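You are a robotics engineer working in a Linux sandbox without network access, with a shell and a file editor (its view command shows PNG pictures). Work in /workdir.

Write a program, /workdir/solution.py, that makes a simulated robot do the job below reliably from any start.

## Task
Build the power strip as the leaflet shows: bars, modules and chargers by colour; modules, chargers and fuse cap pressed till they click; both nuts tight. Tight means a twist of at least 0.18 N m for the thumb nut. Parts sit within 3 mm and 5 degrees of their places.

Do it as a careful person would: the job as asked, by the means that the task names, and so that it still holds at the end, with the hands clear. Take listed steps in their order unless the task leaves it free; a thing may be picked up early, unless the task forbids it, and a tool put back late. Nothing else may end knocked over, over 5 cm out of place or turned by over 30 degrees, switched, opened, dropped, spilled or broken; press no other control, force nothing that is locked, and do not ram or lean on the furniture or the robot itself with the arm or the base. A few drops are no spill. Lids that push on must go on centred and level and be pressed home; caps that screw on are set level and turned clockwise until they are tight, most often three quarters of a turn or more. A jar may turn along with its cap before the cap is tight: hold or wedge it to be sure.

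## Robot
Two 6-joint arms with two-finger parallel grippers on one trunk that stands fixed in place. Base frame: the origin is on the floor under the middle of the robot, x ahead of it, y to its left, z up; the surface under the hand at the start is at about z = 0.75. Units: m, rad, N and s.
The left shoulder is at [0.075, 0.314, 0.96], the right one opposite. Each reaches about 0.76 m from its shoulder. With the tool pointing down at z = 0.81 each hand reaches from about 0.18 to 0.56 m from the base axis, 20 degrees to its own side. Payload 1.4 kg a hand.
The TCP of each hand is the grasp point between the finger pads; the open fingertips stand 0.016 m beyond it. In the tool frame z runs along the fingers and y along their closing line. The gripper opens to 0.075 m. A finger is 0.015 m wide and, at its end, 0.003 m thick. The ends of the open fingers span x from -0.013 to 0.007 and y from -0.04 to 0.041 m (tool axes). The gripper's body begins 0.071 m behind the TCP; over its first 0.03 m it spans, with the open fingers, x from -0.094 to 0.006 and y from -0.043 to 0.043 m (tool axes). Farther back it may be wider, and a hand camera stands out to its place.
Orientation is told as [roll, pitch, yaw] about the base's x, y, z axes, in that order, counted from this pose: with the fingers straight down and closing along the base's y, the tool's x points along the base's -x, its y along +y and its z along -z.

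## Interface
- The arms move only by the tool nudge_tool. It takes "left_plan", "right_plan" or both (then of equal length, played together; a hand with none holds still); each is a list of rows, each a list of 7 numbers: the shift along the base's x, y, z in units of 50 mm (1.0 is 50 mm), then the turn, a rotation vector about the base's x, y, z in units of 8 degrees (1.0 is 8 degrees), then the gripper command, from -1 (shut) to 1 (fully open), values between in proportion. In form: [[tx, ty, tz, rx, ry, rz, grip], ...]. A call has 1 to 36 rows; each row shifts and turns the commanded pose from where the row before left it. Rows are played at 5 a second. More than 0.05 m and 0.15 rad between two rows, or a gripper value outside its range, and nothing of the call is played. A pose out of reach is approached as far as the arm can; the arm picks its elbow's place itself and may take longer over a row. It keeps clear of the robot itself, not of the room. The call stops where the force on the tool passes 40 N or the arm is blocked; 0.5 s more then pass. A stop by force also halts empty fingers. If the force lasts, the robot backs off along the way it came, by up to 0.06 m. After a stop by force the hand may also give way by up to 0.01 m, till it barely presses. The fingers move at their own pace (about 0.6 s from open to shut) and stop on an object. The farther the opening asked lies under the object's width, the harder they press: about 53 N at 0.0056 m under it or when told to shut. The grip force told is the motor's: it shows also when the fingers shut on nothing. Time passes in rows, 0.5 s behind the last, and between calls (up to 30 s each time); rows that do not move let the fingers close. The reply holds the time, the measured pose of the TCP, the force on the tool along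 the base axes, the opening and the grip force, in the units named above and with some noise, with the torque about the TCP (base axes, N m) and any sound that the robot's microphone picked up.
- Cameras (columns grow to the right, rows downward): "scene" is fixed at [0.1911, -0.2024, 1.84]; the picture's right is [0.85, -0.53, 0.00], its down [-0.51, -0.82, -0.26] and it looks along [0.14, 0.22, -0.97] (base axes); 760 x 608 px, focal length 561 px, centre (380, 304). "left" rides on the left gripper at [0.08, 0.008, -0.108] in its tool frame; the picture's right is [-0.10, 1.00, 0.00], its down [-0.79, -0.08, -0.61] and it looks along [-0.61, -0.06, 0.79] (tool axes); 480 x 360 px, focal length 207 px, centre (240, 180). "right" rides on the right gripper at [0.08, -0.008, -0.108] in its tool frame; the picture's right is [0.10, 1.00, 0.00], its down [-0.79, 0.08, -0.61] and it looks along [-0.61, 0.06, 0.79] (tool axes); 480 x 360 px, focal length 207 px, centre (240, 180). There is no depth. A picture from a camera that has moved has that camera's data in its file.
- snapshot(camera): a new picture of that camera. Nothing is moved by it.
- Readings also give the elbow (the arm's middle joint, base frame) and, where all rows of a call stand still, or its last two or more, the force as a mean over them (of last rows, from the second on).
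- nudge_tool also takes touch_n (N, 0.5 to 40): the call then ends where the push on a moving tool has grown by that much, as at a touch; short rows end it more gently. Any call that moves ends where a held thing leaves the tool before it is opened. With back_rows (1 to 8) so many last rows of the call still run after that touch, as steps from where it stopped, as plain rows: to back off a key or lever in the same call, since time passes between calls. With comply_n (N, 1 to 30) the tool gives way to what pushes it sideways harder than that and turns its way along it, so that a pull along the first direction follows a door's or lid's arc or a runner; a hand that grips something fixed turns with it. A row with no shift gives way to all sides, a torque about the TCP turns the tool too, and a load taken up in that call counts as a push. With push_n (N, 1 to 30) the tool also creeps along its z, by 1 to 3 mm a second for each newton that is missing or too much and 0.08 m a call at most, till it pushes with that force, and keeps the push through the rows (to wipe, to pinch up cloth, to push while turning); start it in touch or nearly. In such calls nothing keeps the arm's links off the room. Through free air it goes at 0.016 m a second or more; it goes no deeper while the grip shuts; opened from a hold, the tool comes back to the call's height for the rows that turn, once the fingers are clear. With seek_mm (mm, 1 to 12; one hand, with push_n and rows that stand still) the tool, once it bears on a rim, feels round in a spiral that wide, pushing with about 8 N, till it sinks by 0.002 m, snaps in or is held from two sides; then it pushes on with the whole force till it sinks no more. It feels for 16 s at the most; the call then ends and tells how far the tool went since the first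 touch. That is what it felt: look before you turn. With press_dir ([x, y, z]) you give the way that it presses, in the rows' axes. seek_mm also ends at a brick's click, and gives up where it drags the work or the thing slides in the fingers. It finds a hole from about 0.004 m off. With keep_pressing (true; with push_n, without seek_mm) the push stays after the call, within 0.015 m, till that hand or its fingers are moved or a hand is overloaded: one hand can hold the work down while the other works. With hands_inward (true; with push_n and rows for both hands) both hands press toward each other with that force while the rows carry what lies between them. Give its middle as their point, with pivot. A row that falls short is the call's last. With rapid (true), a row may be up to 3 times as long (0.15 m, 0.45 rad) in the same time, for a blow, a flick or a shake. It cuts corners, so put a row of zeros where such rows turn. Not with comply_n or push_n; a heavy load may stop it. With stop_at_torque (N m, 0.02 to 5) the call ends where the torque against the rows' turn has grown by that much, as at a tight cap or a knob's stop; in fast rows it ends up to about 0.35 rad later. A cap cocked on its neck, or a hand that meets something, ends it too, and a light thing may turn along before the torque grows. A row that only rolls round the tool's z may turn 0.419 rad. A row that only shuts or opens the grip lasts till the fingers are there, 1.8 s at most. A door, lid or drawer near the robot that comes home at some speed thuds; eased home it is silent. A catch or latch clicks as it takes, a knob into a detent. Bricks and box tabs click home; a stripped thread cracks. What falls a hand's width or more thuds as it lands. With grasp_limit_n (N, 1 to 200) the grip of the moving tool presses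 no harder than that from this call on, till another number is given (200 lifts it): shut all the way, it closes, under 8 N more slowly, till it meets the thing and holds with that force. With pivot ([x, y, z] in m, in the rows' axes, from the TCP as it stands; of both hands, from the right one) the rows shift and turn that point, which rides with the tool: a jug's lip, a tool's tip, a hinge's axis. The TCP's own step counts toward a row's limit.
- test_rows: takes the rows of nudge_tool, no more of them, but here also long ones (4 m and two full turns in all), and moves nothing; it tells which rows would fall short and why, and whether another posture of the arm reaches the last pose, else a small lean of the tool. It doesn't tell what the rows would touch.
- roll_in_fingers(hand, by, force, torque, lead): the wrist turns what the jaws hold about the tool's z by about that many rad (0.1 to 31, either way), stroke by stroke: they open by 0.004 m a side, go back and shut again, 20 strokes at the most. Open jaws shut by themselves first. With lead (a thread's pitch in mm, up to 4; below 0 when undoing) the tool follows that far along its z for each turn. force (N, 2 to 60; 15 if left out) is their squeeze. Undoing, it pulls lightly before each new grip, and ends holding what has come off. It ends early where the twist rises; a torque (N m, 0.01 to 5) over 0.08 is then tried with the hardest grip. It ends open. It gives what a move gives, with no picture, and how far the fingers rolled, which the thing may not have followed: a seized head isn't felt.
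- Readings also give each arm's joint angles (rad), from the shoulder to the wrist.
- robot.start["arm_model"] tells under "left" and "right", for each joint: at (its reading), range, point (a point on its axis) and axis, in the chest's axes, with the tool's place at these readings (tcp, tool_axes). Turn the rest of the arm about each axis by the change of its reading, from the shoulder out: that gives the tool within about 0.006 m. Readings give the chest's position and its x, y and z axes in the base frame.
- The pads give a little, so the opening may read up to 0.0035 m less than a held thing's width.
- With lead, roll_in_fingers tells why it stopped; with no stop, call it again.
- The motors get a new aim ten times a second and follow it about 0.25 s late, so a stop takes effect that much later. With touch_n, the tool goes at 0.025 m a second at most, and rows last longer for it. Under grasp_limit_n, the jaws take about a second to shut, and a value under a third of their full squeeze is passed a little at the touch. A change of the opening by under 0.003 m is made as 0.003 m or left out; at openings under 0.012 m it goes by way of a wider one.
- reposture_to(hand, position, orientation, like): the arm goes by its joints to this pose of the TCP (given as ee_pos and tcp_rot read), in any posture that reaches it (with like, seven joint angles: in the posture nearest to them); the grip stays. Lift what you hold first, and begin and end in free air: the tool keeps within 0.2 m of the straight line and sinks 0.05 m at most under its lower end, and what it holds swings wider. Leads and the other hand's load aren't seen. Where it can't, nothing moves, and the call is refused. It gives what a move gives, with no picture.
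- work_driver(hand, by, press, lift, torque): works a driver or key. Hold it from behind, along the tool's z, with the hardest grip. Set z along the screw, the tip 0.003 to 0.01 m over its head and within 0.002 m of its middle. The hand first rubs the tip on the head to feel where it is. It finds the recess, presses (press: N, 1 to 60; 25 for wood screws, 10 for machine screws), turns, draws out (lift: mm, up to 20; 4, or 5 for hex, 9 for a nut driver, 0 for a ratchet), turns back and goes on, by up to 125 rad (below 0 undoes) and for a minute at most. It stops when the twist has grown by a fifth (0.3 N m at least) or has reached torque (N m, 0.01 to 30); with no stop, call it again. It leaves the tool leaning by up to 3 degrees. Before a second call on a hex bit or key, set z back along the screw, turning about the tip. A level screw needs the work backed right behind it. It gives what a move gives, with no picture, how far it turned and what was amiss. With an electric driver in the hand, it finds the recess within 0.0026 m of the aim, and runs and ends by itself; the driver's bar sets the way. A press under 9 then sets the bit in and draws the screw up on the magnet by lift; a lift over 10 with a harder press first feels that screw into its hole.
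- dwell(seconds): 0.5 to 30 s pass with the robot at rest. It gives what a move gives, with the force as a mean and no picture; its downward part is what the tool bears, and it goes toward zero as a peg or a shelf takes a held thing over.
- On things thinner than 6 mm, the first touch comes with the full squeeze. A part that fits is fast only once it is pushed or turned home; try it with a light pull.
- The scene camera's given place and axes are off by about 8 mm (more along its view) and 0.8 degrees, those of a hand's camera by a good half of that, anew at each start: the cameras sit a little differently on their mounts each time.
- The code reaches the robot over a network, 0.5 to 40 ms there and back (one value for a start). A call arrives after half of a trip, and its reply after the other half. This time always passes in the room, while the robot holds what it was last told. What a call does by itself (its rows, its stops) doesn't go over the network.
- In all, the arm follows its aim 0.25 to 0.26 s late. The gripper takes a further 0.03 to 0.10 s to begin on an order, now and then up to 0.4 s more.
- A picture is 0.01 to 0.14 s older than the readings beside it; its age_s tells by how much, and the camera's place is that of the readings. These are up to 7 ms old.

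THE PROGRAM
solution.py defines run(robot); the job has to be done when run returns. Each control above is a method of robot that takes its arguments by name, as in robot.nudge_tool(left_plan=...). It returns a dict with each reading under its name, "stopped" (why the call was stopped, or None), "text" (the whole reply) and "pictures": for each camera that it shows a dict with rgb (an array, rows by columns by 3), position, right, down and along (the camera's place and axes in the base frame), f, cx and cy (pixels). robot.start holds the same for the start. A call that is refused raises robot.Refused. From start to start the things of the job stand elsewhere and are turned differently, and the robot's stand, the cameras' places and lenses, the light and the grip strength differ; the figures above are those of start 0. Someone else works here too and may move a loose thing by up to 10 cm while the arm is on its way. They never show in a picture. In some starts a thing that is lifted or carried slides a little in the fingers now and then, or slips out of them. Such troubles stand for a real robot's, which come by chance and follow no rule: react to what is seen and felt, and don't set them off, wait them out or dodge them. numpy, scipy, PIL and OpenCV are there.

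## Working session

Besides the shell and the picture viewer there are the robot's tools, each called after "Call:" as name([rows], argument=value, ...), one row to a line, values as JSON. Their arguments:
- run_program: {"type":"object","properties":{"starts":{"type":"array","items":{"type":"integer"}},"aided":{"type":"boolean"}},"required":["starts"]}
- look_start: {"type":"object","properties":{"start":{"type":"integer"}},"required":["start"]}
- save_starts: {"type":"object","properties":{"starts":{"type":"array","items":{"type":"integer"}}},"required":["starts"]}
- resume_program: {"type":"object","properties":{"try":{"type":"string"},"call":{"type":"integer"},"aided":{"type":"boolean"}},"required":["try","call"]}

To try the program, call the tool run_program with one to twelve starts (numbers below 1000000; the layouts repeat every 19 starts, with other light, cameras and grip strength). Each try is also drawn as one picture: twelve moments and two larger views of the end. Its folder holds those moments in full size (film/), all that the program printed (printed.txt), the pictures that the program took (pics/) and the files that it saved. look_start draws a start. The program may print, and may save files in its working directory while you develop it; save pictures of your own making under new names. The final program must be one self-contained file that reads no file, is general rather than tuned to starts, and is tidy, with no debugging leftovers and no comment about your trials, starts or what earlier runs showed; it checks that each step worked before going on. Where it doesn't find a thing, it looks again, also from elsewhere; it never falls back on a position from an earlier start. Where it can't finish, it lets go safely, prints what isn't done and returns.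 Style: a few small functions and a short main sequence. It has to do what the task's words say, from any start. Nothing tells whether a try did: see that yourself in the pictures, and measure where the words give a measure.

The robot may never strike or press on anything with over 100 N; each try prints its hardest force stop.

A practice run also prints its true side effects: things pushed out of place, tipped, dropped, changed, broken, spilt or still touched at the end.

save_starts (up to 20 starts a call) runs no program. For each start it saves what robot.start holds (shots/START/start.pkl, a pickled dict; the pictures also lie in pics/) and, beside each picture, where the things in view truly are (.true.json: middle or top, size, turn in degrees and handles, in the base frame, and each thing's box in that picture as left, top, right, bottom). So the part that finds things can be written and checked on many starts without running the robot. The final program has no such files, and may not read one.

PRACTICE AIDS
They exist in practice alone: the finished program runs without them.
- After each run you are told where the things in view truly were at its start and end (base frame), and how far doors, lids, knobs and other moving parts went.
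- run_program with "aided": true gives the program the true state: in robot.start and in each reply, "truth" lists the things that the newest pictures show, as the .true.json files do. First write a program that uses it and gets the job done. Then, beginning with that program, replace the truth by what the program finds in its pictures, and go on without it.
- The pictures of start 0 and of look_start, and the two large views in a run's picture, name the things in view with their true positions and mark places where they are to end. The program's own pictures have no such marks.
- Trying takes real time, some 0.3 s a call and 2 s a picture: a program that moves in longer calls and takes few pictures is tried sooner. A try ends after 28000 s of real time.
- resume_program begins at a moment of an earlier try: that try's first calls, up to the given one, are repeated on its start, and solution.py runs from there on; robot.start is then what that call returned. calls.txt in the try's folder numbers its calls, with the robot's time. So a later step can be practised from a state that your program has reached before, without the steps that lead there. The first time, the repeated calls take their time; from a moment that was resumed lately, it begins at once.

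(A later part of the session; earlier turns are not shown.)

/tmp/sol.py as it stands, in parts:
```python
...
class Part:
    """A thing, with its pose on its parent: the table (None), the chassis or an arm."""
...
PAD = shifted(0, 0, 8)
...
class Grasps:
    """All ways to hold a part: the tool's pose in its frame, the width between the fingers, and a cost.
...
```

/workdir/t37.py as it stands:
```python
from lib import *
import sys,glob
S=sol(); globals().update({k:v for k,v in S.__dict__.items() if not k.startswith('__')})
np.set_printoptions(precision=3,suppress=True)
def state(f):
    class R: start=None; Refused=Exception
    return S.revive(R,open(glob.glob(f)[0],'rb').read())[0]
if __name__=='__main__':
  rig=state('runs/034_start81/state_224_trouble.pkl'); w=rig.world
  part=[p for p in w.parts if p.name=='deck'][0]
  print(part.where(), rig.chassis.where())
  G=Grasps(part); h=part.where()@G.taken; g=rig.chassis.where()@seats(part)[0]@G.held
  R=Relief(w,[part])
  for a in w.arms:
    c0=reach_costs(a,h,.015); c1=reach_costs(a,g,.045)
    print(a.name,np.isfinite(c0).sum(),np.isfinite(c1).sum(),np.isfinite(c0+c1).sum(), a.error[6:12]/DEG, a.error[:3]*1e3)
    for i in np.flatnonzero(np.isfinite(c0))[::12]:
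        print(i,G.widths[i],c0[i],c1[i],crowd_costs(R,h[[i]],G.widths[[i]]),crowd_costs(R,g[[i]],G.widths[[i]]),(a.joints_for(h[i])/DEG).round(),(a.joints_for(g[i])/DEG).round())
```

```bash
cd /workdir && grep -h -E "^#[0-9]+ [0-9]" runs/038_start129/log.txt | sed -n '/^#46[0-9] /,/^#54[0-9] /p' | sed -E 's/ +/ /g; s/left hand out of reach, approached as far as the arm can/OOR/; s/\(1 is at the shoulder\)//' | cut -c1-230
```

```text
#460 380.5 l 3 at [381.3 47.9 793.7] lag [-1. 5.8 -4.7] F [-1.2 0. 0.6] w 2.5 felt [ 7.6 -3.5 4.3 -1.6 -1.8 -0.6]
#463 382.1 l 3 at [381.4 48.1 793.9] lag [-0.4 5.5 -4.4] F [-1.8 1. 1.1] w 2.5 felt [ 11.6 -10.6 3.6 -3.3 -2.4 -0.5]
#466 383.7 l 3 at [381.8 47.2 797.3] lag [-0. 5.7 -7.2] F [-1.3 0.3 0.9] w 2.5 felt [ 6.9 -5.1 5.9 -2.1 -1.5 -0.3]
#469 385.4 l 3 at [381.1 47.8 795.7] lag [ 1.2 4.9 -6.8] F [-0.2 0.8 -0.2] w 2.7 felt [-0.2 -7. 7.5 -2.5 -0.1 0.3]
#472 387.0 l 3 at [381.3 48.1 795.4] lag [ 1.8 4.2 -6.8] F [-1.3 0.6 0.8] w 2.7
#475 388.6 l 3 at [380.9 48.4 793.5] lag [ 3. 3.2 -4.9] F [-1.5 0.9 1.1] w 2.5
#478 390.1 l 3 at [381.1 48.2 794.3] lag [ 4.3 2.1 -4.9] F [-2.5 2.3 1.1] w 2.5 felt [ 11. -14.7 2.4 -4.1 -2.5 -0.6]
#481 391.8 l 3 at [381.7 47.6 794.7] lag [ 4.9 1.2 -5. ] F [-1.6 1. 0.2] w 2.5 felt [ 5.7 -7.9 4.4 -2.8 -1. -0.3]
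#484 393.4 l 3 at [381.7 47.7 795. ] lag [ 5.9 -0.1 -5.2] F [-1.4 1.3 -0.6] w 2.5
#487 395.0 l 3 at [381. 46.7 794.5] lag [ 7.6 -0.4 -5. ] F [-1.4 -0.3 0.2] w 2.7
#490 396.6 l 3 at [381.6 46.6 795.6] lag [ 8.4 -1.6 -6.2] F [-2.9 2.2 -0.3] w 2.7 felt [ 8.9 -10.9 5.7 -3.6 -2.7 -0.1]
#493 398.3 l 3 at [381.6 46.5 794.7] lag [ 9.4 -2.5 -5.8] F [-2.1 0.7 0. ] w 2.7
#497 399.6 l 3 at [381.7 46.6 795.4] lag [ 17.3 -11.8 -2.7] F [-3.1 2.1 0.3] w 2.7 OOR: row 1 (row 1: the arm would meet the other arm; short by 0.004 m and 0.017 rad)
#498 401.8 r 4 at [ 402. -221.7 889.5] lag [-0.2 -0.2 2.1] F [ 2.3 0.1 -0.3] w 20.0 felt [-15.5 -1.7 -2.6 -0.8 3.8 0.1]
#502 403.1 l 3 at [378.5 46.1 794.3] lag [ 3.5 0. -1.7] F [-0.9 0.4 0.6] w 2.5 OOR: row 1 (row 1: joint 4 at its end ; short by 0.005 m and 0.052 rad)
#506 405.3 l 3 at [379.2 46.4 794.4] lag [-1.7 4.8 1.2] F [ 0.2 -0.7 0.1] w 2.5 OOR: row 1 (row 1: joint 4 at its end ; short by 0.006 m and 0.035 rad)
#510 407.4 l 3 at [379.1 44.6 793.9] lag [ 4.2 -2.5 -0.9] F [-0.9 0.8 0.1] w 2.5 OOR: row 1 (row 1: joint 4 at its end ; short by 0.006 m and 0.052 rad)
#514 409.4 l 3 at [379. 45.8 792.2] lag [-4.9 5.2 2.9] F [ 0.9 -0.7 -0.3] w 2.5 OOR: row 1 (row 1: joint 4 at its end ; short by 0.008 m and 0.087 rad)
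#518 411.5 l 3 at [378.7 47. 793.4] lag [-2. 6.4 4.1] F [ 0.5 -1. -0.5] w 2.5 OOR: row 1 (row 1: joint 4 at its end ; short by 0.01 m and 0.07 rad)
#522 413.6 l 3 at [378.9 46.8 793.3] lag [-0.7 2.1 1.5] F [ 0.1 -0.2 -0.2] w 2.5 OOR: row 1 (row 1: joint 4 at its end ; short by 0.009 m and 0.07 rad)
#526 415.7 l 3 at [378.5 47.9 792.9] lag [-5.1 4.8 1.5] F [ 0.8 -0.6 0. ] w 2.5 OOR: row 1 (row 1: joint 4 at its end ; short by 0.014 m and 0.105 rad)
#530 417.8 l 3 at [377. 49.8 791.9] lag [-5.2 5.5 3.7] F [ 1.1 -0.7 -0.5] w 2.5 OOR: row 1 (row 1: joint 4 at its end ; short by 0.016 m and 0.087 rad)
#534 419.9 l 3 at [377.5 49.4 792.2] lag [-6.5 5.4 3.3] F [ 1.2 -0.6 -0.4] w 2.5 OOR: row 1 (row 1: joint 4 at its end ; short by 0.012 m and 0.105 rad)
#538 422.0 l 3 at [377.3 51.1 792.7] lag [-7.4 8.6 3.1] F [ 1.5 -1.4 0.1] w 2.5 OOR: row 1 (row 1: joint 4 at its end ; short by 0.014 m and 0.122 rad)
#542 424.2 l 3 at [375.9 53.2 793.9] lag [-5. 6.7 2.5] F [ 1. -1.1 0. ] w 2.5 OOR: row 1 (row 1: joint 4 at its end ; short by 0.019 m and 0.105 rad)
```

```bash
cd /workdir && for r in 038_start116 038_start124 038_start121 036_start96 036_start99 036_start104 036_start106 036_start107; do echo == $r; grep -h -E "^#[0-9]+ [0-9]" runs/$r/log.txt | grep -v "torque grew" | grep -E -B1 -A3 "stopped|out of reach" | sed -E 's/ +/ /g; s/(left|right) hand out of reach, approached as far as the arm can/OOR/; s/\(1 is at the shoulder\)//; s/the commanded pose is now the measured one/CM/' | cut -c1-250; done
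```

```text
== 038_start116
#393 471.8 l 7 at [400.2 228.9 808.4] lag [ 4.2 -1. 4.4] F [ 0. 0.5 -0.3] w 39.4
#396 473.6 l 30 at [422.5 177.7 835.4] lag [ 2.2 -1. 0.7] F [-0.2 0.1 -0.1] w 0.0 stopped in row 6 (left hand): the held thing left the tool; CM
#397 475.7 l 2 {'grasp_limit_n': 200} at [422.5 177.8 835.4] lag [ 2.2 -1.1 0.7] F [0.4 0.2 0. ] w 14.9
#398 477.2 l 5 at [419.8 178.9 878.6] lag [ 3.7 -1.4 5.3] F [ 1.2 -1.3 0.5] w 14.9 felt [-13.9 9.2 -7.5 2.2 3.4 0.5]
#399 480.6 l 14 at [391.2 267.9 926.9] lag [ 2. -0.5 4. ] F [-1. -0.4 -0.7] w 14.9
--
#1214 1667.4 r 6 at [377.3 -18.6 843.5] lag [ -88.1 -100.9 -128.9] F [-0.6 0.9 31.4] w 32.0 felt [11.7 -0.1 1.5 -2.7 -1.6 1.5]
#1216 1669.2 r 4 at [377.9 -14.4 855.5] lag [ 2.9 -5.2 -11. ] F [-1.3 -0.3 2.5] w 32.0 stops so far: 1 stopped in row 4 (right hand): the arm was blocked; CM
#1217 1671.1 r 2 at [377.2 -14.4 855.4] lag [ -3.5 -6.1 -14.7] F [ 0.5 -0.3 2.8] w 32.0 stops so far: 1
#1218 1672.2 r 3 at [376.5 -14.3 856.1] lag [ 0.6 -1.6 -3.2] F [ 0. -0.4 -0.1] w 32.0 stops so far: 1
#1219 1673.3 r 3 at [380.8 -18.3 859.1] lag [6.2 1.6 6.3] F [ 0.1 0.1 -1.3] w 32.0 stops so far: 1
== 038_start124
#1221 1723.9 r 2 {'grasp_limit_n': 200} at [379.2 -99.8 772.9] lag [ 0.7 4.9 -13.2] F [-1.2 -1. 6.5] w 32.2
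#1223 1725.8 r 7 at [ 378.2 -103.7 792.2] lag [ 0.6 1.4 -0.8] F [-0.1 -0.2 0.1] w 0.0 stops so far: 1, the hardest at 40 N stopped in row 7 (right hand): the force on the tool passed its limit at 40 N (the readings are from after the stop); CM
#1224 1727.9 r 2 {'grasp_limit_n': 200} at [ 378.2 -102.9 791.2] lag [0.7 0.4 0.2] F [ 0.2 0.5 -0.1] w 14.9 stops so far: 1, the hardest at 40 N
#1225 1729.4 r 5 at [ 376.1 -105. 834.7] lag [3. 2.1 4.4] F [ 1.1 -0.6 -1.4] w 14.9 stops so far: 1, the hardest at 40 N
#1226 1735.9 r 29 at [ 322.4 -106.4 925.1] lag [1.5 0.1 3.8] F [-0.1 0.3 -0.3] w 14.9 stops so far: 1, the hardest at 40 N
== 038_start121
#317 412.5 r 27 at [ 258.3 -476.9 950.8] lag [ 0.7 -0.4 0.1] F [-0.8 1.4 -0.7] w 19.5 felt [ 5.2 -8. 0.4 -2.1 -1.1 0.4]
#319 415.5 l 14 at [199.7 343.1 820.5] lag [-5.3 0. -0.3] F [3.2 0.4 0.8] w 65.1 OOR: row 12 (row 12: the arm would meet the robot's body; short by 0.008 m and 0.0 rad)
#322 420.0 l 13 at [295.3 447.7 901.4] lag [-4.6 -0.1 0.2] F [-0.7 -0.9 -0.2] w 65.1 felt [10.7 4.9 -0. 0.3 -2.6 0. ]
#324 422.7 l 10 at [284.9 290.4 940.2] lag [-6.2 -2.1 0.1] F [0.7 0.7 0.1] w 65.1
#326 425.2 l 9 at [393.2 267.8 926.5] lag [-4. -1.5 -0.9] F [-1.1 0.4 -0.1] w 65.1 felt [10.7 -0.4 0.9 -0.9 -2.6 0.4]
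== 036_start96
#224 272.6 l 3 at [526.9 -44.5 795.2] lag [ 4.1 -6. -4.9] F [-0.1 -0.2 0.8] w 2.1
#228 274.0 l 3 at [527. -44.5 795.4] lag [ 0.5 -3.6 -1.6] F [-0.2 0.4 1. ] w 2.1 OOR: row 1 (row 1: the arm can't take that pose from this posture; short by 0.013 m and 0.0 rad)
#231 276.7 l 3 at [527.5 -46.8 792.6] lag [-3.5 -5. -1. ] F [-0.8 0.7 0. ] w 2.2 felt [ 8.8 -3.1 7.1 -1.2 -2.1 0.1]
#234 278.5 l 3 at [531.1 -48.3 796.3] lag [-0.6 -6. -1.9] F [-0.2 0.5 0.8] w 2.2
#237 280.4 l 3 at [530.6 -48.7 796.3] lag [-2.3 -6.6 -7.1] F [-0.9 0. 1.6] w 2.2 felt [ 8.4 3.6 5.7 -0.1 -1.6 0.9]
--
#255 291.6 l 3 at [534.4 -52.9 794.3] lag [ 2.9 -6.8 1.6] F [ 1.1 -1.6 3. ] w 2.1 felt [-14.1 14.8 -19.4 2.8 3.9 1.3]
#259 293.1 l 3 at [534.2 -52.9 793.6] lag [-3.6 2.6 -6.1] F [ 0.4 -0.8 1.1] w 2.1 OOR: row 1 (row 1: the arm is stretched; short by 0.007 m and 0.017 rad)
#263 295.5 l 3 at [539.3 -57.5 795.4] lag [ 2.5 -0.4 1.2] F [-0.4 0.1 0. ] w 2.1 OOR: row 1 (row 1: the arm is stretched; short by 0.009 m and 0.035 rad)
#266 298.3 l 3 at [538.9 -58. 788.9] lag [ 1.4 3. -0.2] F [-1.2 -0.1 1.3] w 2.1
#269 300.2 l 3 at [541.2 -58.7 784.1] lag [ 1.1 3.1 -0.1] F [ 0.9 -0.4 -0.1] w 2.1
#272 302.1 l 3 at [541. -58.4 780.9] lag [ -3.5 5.5 -10.9] F [ 1.3 -0.2 3.7] w 2.1 felt [-15.4 3.9 -14.3 1.3 3.5 -0.8]
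== 036_start99
#161 255.7 l 7 at [466.7 305.7 798.4] lag [ 2.8 -0.2 6.3] F [ 0.4 0. -1.3] w 2.5
#164 258.5 l 16 at [442.6 196.2 831.2] lag [ 4. -0.8 -0.1] F [-0.5 0.1 0.2] w 0.0 stopped in row 8 (left hand): the held thing left the tool; CM
#165 260.5 l 2 {'grasp_limit_n': 200} at [442.7 196.3 831.2] lag [ 3.9 -1. -0.1] F [ 0.1 -0. 0.1] w 15.0
#166 262.1 l 5 at [438.3 197.7 875.4] lag [ 5.2 -1.8 4.1] F [ 0.3 -0.8 -0.9] w 15.0 felt [-7.8 7.7 -1.1 1.9 1.9 0.2]
#167 265.1 l 12 at [512.7 241.7 921.7] lag [ 5.2 0.2 -0.6] F [-3.7 1. -1. ] w 15.0 felt [19.6 -5.8 7.9 -2. -5.9 -0.6]
--
#1271 1977.7 l 7 at [ 367.5 -110.1 811.8] lag [-5.3 -2.7 8.1] F [ 3.1 -3.4 -1.5] w 42.9 felt [-15.5 25.5 -8.7 4.3 5.7 1.8]
#1274 1980.0 l 44 at [411.5 -73. 879.8] lag [ 1.1 0.6 -1.1] F [-0.2 -0. 0.3] w 0.0 stopped in row 5 (left hand): the held thing left the tool; CM
#1275 1982.1 l 2 {'grasp_limit_n': 200} at [411.5 -73. 879.8] lag [ 1.1 0.6 -1.1] F [ 0.5 -0.1 0. ] w 15.0
#1276 1983.6 l 5 at [408.9 -71.5 926.2] lag [ 1.8 -0.1 -2.4] F [-0.3 0.3 -0.3] w 15.0
#1277 1989.3 l 25 at [261.4 478.4 952.1] lag [-0.5 1.2 -1.4] F [1.5 0.1 0.3] w 15.0
--
#1304 2065.1 r 12 at [ 260.5 -478.7 949.1] lag [-8.1 -4.6 -1.6] F [ 1.1 -0.9 -0.3] w 58.1 felt [ 1.2 10.1 2.3 -0.8 0.5 1.3]
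#1306 2070.2 l 23 at [466.3 56.9 941.2] lag [19.3 -8.6 4.5] F [-3.1 1.3 -1. ] w 15.0 OOR: row 21 (row 21: joint 4 at its end ; short by 0.009 m and 0.035 rad)
#1309 2071.9 l 16 at [455.7 59.5 934.2] lag [-13. 6.9 -1.3] F [ 2. -1.1 0.6] w 15.0 OOR: row 1 (row 1: joint 4 at its end ; short by 0.018 m and 0.087 rad)
#1311 2081.4 l 21 at [251.2 486. 952.6] lag [-11. 5.2 -3.4] F [-0.2 0. 0. ] w 15.0 felt [11.9 -4.7 3.2 -1. -3.6 0.9]
#1312 2083.5 r 7 at [ 281.7 -443.3 925.4] lag [-6.2 -4. -3.7] F [-0.6 0.2 0. ] w 58.1 felt [ 9.9 2.4 3.6 -1.1 -2.9 1.2]
#1314 2086.7 r 13 at [ 435.4 -488.4 903.5] lag [-5.3 -5. -3.8] F [-1.6 0.6 -0.4] w 58.1 felt [16.5 0.8 6.7 -3. -4.1 1.4]
== 036_start104
== 036_start106
== 036_start107
```

```bash
cd /workdir && ./st 038_start124 'install blue charger' 26 'route|KEEP|^see (left|right) (chassis|deck|face|end|thumb|.* module)' 200; sed -n '/install blue charger/,$p' runs/038_start124/log.txt | grep -E "TRUE|way|PLACED" | cut -c1-200
```

```text
===== install blue charger
way blue charger 18.3813 [(1, 3509, 143), (1, 1774, 2)] 2 21
#1191 1687.8 l 19 at [261.5 478.3 952.9] lag [5.1 -0.9 2.1] F [0.7 0.8 0.4] w 47.0 felt [-10.5 -4.2 -2. -3.1 2. 1.1]
#1192 1690.0 r 8 at [510.9 -207. 813.5] lag [6.2 9.7 2.6] F [-3.8 -0.8 -0.1] w 68.8 felt [20.2 -4.4 1.1 0.3 -5.1 0.5]
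#1193 shot 493 right
see right blue charger 128 0.87 False [0.8 -1.3 -0.9 0. 0.1 -0.2]
guess blue charger [506.4 -226.2 761.3] [-1. -0. -0.] 0.8682
see right blue charger 122 0.74 False [0.8 -1.5 -0.8 0.1 0.1 -0.1]
guess blue charger [515. -183.1 761.3] [-1. -0. -0.] 0.7396
#1194 shot 494 right
see right blue charger 128 0.88 False [0.8 -1.5 -0.1 0.1 -0. 0. ]
see right charger holder 339 0.53 False [0.3 -0.8 -0. -0.1 0.2 -0. ]
#1195 1691.4 r 3 at [511. -206.9 794.6] lag [6.8 9.6 5.5] F [1.5 -0.3 -0.2] w 57.8 felt [-16.8 -8.4 -5.5 -0.4 4.2 1.2]
 miss [0.1 -2.2 -0.4 0.2 0.1 0. ]
#1196 1692.3 r 2 at [511. -204.1 795.4] lag [6.8 8.7 4.5] F [-1.1 -0.3 -0.3] w 57.8
 miss [0.2 0.6 0.5 0.1 -0.1 0.2]
#1197 shot 495 right
see right blue charger 121 0.89 False [-0.6 0.5 -0. -0. -0. 0. ]
see right charger holder 396 0.61 False [0. -0.2 0.4 -0.1 0.1 -0. ]
#1198 1693.6 r 3 at [510.4 -204.1 783.1] lag [5. 7.8 -0.5] F [-2.7 0.1 0.7] w 57.8 felt [13.6 -8.1 0.8 -0.5 -3.2 0.6]
 miss [-0.5 0.6 0.2 0.1 -0. 0.1]
#1199 shot 496 right
see right blue charger 104 0.93 False [-0.6 -0.3 -0.1 0. -0. 0. ]
see right charger holder 412 0.6 False [-0. -0.1 0.4 -0. -0. 0. ]
 TRUE blue charger est [509.4 -212.6 761.9] -57.1 true None
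#1200 1694.8 r 2 {G: 200} at [510.6 -203.6 783. ] lag [5.2 7.2 0.1] F [-0.2 -0.1 0.8] w 43.0
way blue charger 18.3813 [(1, 3509, 143), (1, 1774, 2)] 2 21
  TRUE blue charger est [ 509.4 -212.6  761.9] -57.1 true None
  TRUE blue charger est [ 511.6 -212.9  788.7] -125.9 true None
way blue charger 11.3661 [(1, 1774, 2)] 2 2
  TRUE blue charger est [ 381.8 -120.2  761. ] -52.9 true None
way blue charger 14.5931 [(1, 1781, 128), (1, 1774, 2)] 2 73
  TRUE blue charger est [ 384.3 -121.8  761.1] 104.9 true None
  TRUE blue charger est [ 383.6 -122.4  789.6] 132.2 true None
way blue charger 11.3018 [(1, 1774, 2)] 2 2
  TRUE blue charger est [ 388.1 -365.9  761.3] -85.6 true None
  TRUE blue charger est [ 387.5 -365.1  789.7] -179.6 true None
PLACED blue charger True [ 1.4 -0.9  0.6  0.6 -0.2 -0.7]
  TRUE blue charger est [491.   45.6 826. ] 92.2 true None
  TRUE chassis est [488.2 122.  785.4] -87.1 true {'centre': [0.488, 0.121, 0.784], 'size': [0.39, 0.074, 0.069], 'yaw': -87.0, 'tilt': 0, 'foot_top_z': [0.75, 0.819]}
```

```bash
cd /workdir && sed -n '/install white charger/,/install red charger/p' runs/038_start116/log.txt | grep -E "TRUE|way|PLACED|PRESSED|in hand|off .*True|TROUBLE|charger.*True" | sed -E 's/ +/ /g' | cut -c1-190
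```

```text
way white charger 13.48 [(1, 1826, 2)] 2 11
 TRUE white charger est [ 490.5 -509.9 761.4] 151.9 true None
see right white charger 75 0.41 True [ 0.5 -4.2 0.9 1.7 -0.6 -0.6]
 TRUE white charger est [ 487.1 -507.5 782.7] 160.7 true None
in hand [ 4.9 0.3 1.8 1.1 2. -0.1] 0.032
PRESSED False 34 [0.4 1.2 6.5 0.9 2.8 3.5]
 off 7.7 [ 2.1 2.6 11.7 0.1 0.3 -0.4] [-0. 0.] True [ 1.7 0.8 -1.6]
see right white charger 109 0.42 True [ 0.1 -2.4 -2.3 2.7 0.5 0.1]
see right white charger 110 0.39 True [-0. -2.3 -0.6 2.9 0.5 0.2]
see right white charger 110 0.44 True [ 0.3 -2.5 -2.9 4.4 0.4 0.1]
 off 7.4 [ 0.6 -1.3 10.2 -0.4 0.3 -0.2] [ 0. -0.4] True [-0.2 0.9 -1.3]
see right white charger 109 0.38 True [ 0.2 -2.8 -2.1 3.9 0.5 0.3]
 off 7.2 [-0.2 -3.9 11.8 -0.3 0.6 0.3] [0.4 0.4] True [-0.8 0.1 -1. ]
see right white charger 110 0.41 True [ 0.2 -3.1 -1.7 4.1 0.4 0.4]
 off 7.4 [-0.3 -0.7 13.1 -0.5 0.9 -0.3] [-0.6 -0.1] True [ 0.3 0. -0.8]
see right white charger 108 0.39 True [ 0. -2.2 -1.6 3.4 0.6 0.2]
PRESSED False 34 [0.7 2.2 6.7 2. 3.1 1.8]
 off 7.4 [ 2.7 1.7 12.4 0.3 0.5 -0.6] [ 1.4 -0.8] True [ 0.6 0. -1. ]
 off 7.3 [-0.1 -1.7 10.5 -0.6 0.8 0.2] [-0.2 0.8] True [ 0.2 -0.2 -0.6]
see right white charger 98 0.41 True [-0. -2.8 -0.5 4.6 0.8 0.3]
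 off 7.1 [-1.5 -2. 12. 0. 0.5 -0.3] [-0.4 -0.8] True [ 1. 0.3 -1.2]
see right white charger 86 0.34 True [0. 0. 0. 0. 0. 0.]
PRESSED False 34 [-3.7 -7.8 6.3 0.2 3.7 2.5]
 off 6.9 [ 3.6 -4.3 8.4 -1.3 -0.7 0.4] [2. 0.7] True [ 0.1 0.1 -1.3]
see right white charger 87 0.38 True [ 0.1 -2.7 -1.1 4.4 0.7 0.3]
 off 7.4 [-1.1 -5.6 8.7 -1.6 -0.1 0.5] [-1. 0.4] True [-0.3 0.3 0.7]
 off 7.1 [-0.7 -5.4 9.7 -1.1 -0.2 0.6] [ 0.5 -1. ] True [ 0.2 1. -1.8]
 off 7.0 [ 1.7 -3.8 8.5 -1.8 -0.4 0.1] [0.4 1.1] True [-0.6 -0.7 -0.8]
 off 7.1 [ 1.6 -2.3 8.9 -1.6 -0.4 -0.4] [-1.1 -0.6] True [ 0.5 0.7 -0.8]
 off 7.2 [ 1.7 -7.1 8.8 -1.8 -0.5 0.5] [ 1.2 -0.2] True [-0.1 -0.3 -0.3]
PRESSED False 34 [-1.2 -0.8 6.9 -2.4 0.7 1.1]
 off 7.2 [ 0.9 2.2 8.8 -1.4 -0.6 -0.1] [-1.6 2.2] True [ 1.7 -0.2 -1.5]
TROUBLE white charger it does not go in
see right white charger 69 0.34 True [0. 0. 0. 0. 0. 0.]
way white charger 11.2712 [(0, 1774, 1)] 2 2
 TRUE white charger est [310.1 258.4 761.1] -91.9 true None
 TRUE white charger est [312.1 256.7 790.5] -59.1 true None
in hand [ 0.1 -0.1 0.2 -0.1 0.1 -0. ] 0.032
PRESSED True 22 [-2.4 1.4 0.1 0.8 0.1 -0. ]
PLACED white charger True [-1.7 0.1 -0.8 0.8 -0.1 -0.6]
 TRUE white charger est [384.2 -2.1 824.5] -87.4 true None
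 TRUE chassis est [385.8 -28.7 785.3] -86.9 true {'centre': [0.388, -0.028, 0.784], 'size': [0.39, 0.074, 0.069], 'yaw': -87.0, 'tilt': 0, 'foot_top_z': [0.75, 0.819]}
```

```bash
cd /workdir && export OMP_NUM_THREADS=1; ./st 038_start124 'way blue charger 11.3661' 28 'route|KEEP|^see (left|right) (chassis|deck|face|end|thumb|.* module)' 200; grep -h "way.*charger" runs/038*/log.txt | cut -c1-80; cat > t52.py <<'EOF'
from t37 import *
G=Grasps(Part('white charger'))
for i in map(int,sys.argv[1:]): print(i,G.widths[i],((G.held[i]@PAD)[:3,3]*1e3).round(),'tool z',G.held[i][:3,2],'tool x',G.held[i][:3,0])
EOF
python3 t52.py 1774 1826 1781 3509
```

```text
way blue charger 11.3661 [(1, 1774, 2)] 2 2
#1210 1715.4 r 22 at [378. -101.8 814. ] lag [5.1 7.3 3.7] F [-0.5 -0.7 0.2] w 58.0
#1211 shot 499 right
see right blue charger 112 0.94 False [2.5 -0.8 0.1 0.1 0. 0. ]
#1212 1716.6 r 3 at [376.4 -102.7 794.2] lag [3.5 5.5 0.6] F [0.6 0.1 0.4] w 47.0 felt [-6.7 -6.4 -2.4 -1. -0.8 0.8]
 miss [1.3 0.9 0.5 0.3 -1.1 0.3]
#1213 1717.5 r 2 at [374.7 -103.9 794.1] lag [4.4 7.9 2.1] F [-1.1 -1.9 0.4] w 47.0
 miss [-0.4 -0.3 0.4 0.1 -0.4 0.1]
#1214 shot 500 right
see right charger holder 219 0.85 False [1.8 -1.2 0.3 0. 0.2 -0. ]
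see right blue charger 111 0.95 False [-0. -0.1 0.1 0.1 0. -0. ]
#1215 1718.9 r 4 at [376.1 -102.5 772.5] lag [5.2 7.4 -3.6] F [-2.7 -1.2 1.6] w 47.0
 miss [0.3 0.2 5. 0.1 -0.4 0.1]
#1216 1719.8 r 2 at [376. -102.3 772.3] lag [5.1 7.5 -5.9] F [-1.2 -2.3 3.8] w 47.0
 miss [0.2 0.5 4.9 0.1 -0.3 0.1]
#1217 1720.8 r 2 at [376. -102.3 772.2] lag [5. 7.3 -8.3] F [-2.4 -2.5 5.3] w 47.0
 miss [0.2 0.4 4.8 0.1 -0.3 0.1]
#1218 1721.7 r 2 at [376.1 -102.4 772.4] lag [4.9 7.4 -10.8] F [-2.6 -1.8 5.1] w 46.8
 miss [0.2 0.3 5. -0.1 -0.2 0.1]
#1219 1722.6 r 2 at [376.2 -102.3 772.1] lag [4.1 6.5 -13.3] F [-2.7 -1.3 6.7] w 46.8
 miss [0.4 0.4 4.7 -0.1 -0.2 0.1]
#1220 shot 501 right
see right charger holder 195 0.8 False [0.1 -0.5 1.3 -0.2 0. -0.1]
see right blue charger 110 0.89 False [-0.1 -0.2 0.2 -0.1 0.1 0.1]
 TRUE blue charger est [381.8 -120.2 761. ] -52.9 true None
#1221 1723.9 r 2 {G: 200} at [379.2 -99.8 772.9] lag [0.7 4.9 -13.2] F [-1.2 -1. 6.5] w 32.2
#1223 1725.8 r 7 at [378.2 -103.7 792.2] lag [0.6 1.4 -0.8] F [-0.1 -0.2 0.1] w 0.0 stops so far: 1, the hardest at 40 N stopped in row 7 (right hand): the force on the tool passed its limit at 40 N (
TROUBLE blue charger the arm was stopped
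way white charger 13.48 [(1, 1826, 2)] 2 11
way white charger 11.2712 [(0, 1774, 1)] 2 2
way red charger 3.1366 [(1, 3276, 2)] 2 2
way blue charger 11.3103 [(1, 1684, 2)] 2 2
way white charger 14.7789 [(1, 1815, 119), (1, 1774, 2)] 2 28
way white charger 11.3736 [(1, 1774, 2)] 2 2
way red charger 3.6862 [(1, 3277, 2)] 2 2
way blue charger 3.389 [(1, 3277, 2)] 2 2
way white charger 10.0275 [(1, 1827, 2)] 2 2
way red charger 4.373 [(1, 3279, 2)] 2 2
way blue charger 3.8066 [(1, 3278, 2)] 2 2
way white charger 11.3042 [(1, 1774, 2)] 2 2
way red charger 13.9561 [(1, 1818, 157), (0, 1827, 1)] 2 27
way red charger 10.6326 [(0, 1827, 1)] 2 2
way blue charger 18.3813 [(1, 3509, 143), (1, 1774, 2)] 2 21
way blue charger 11.3661 [(1, 1774, 2)] 2 2
way blue charger 14.5931 [(1, 1781, 128), (1, 1774, 2)] 2 73
way blue charger 11.3018 [(1, 1774, 2)] 2 2
way white charger 13.3254 [(1, 1631, 2)] 2 22
way red charger 18.5636 [(1, 3508, 119), (1, 1774, 2)] 2 16
way red charger 11.3884 [(1, 1774, 2)] 2 2
way blue charger 3.3692 [(1, 3277, 2)] 2 2
way white charger 14.3955 [(1, 1781, 142), (1, 1774, 2)] 2 32
way white charger 11.284 [(1, 1774, 2)] 2 2
way red charger 3.1426 [(1, 3276, 2)] 2 2
way blue charger 14.2664 [(1, 1780, 198), (1, 1684, 2)] 2 26
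way blue charger 10.8674 [(1, 1684, 2)] 2 2
way white charger 14.2414 [(1, 1781, 155), (1, 1774, 2)] 2 39
way white charger 11.1985 [(1, 1774, 2)] 2 2
way red charger 3.2052 [(1, 3276, 2)] 2 2
way blue charger 3.1476 [(1, 3276, 2)] 2 2
1774 0.033 [ 0.  0. 28.] tool z [ 0.819  0.    -0.574] tool x [-0.574  0.    -0.819]
1826 0.033 [ 0.  0. 28.] tool z [ 0.707 -0.    -0.707] tool x [ 0.707 -0.     0.707]
1781 0.033 [ 0.  0. 28.] tool z [ 1.  0. -0.] tool x [-0.  0. -1.]
3509 0.044 [-13.   0.  22.] tool z [ 1.  0. -0.] tool x [-0.  1. -0.]
```

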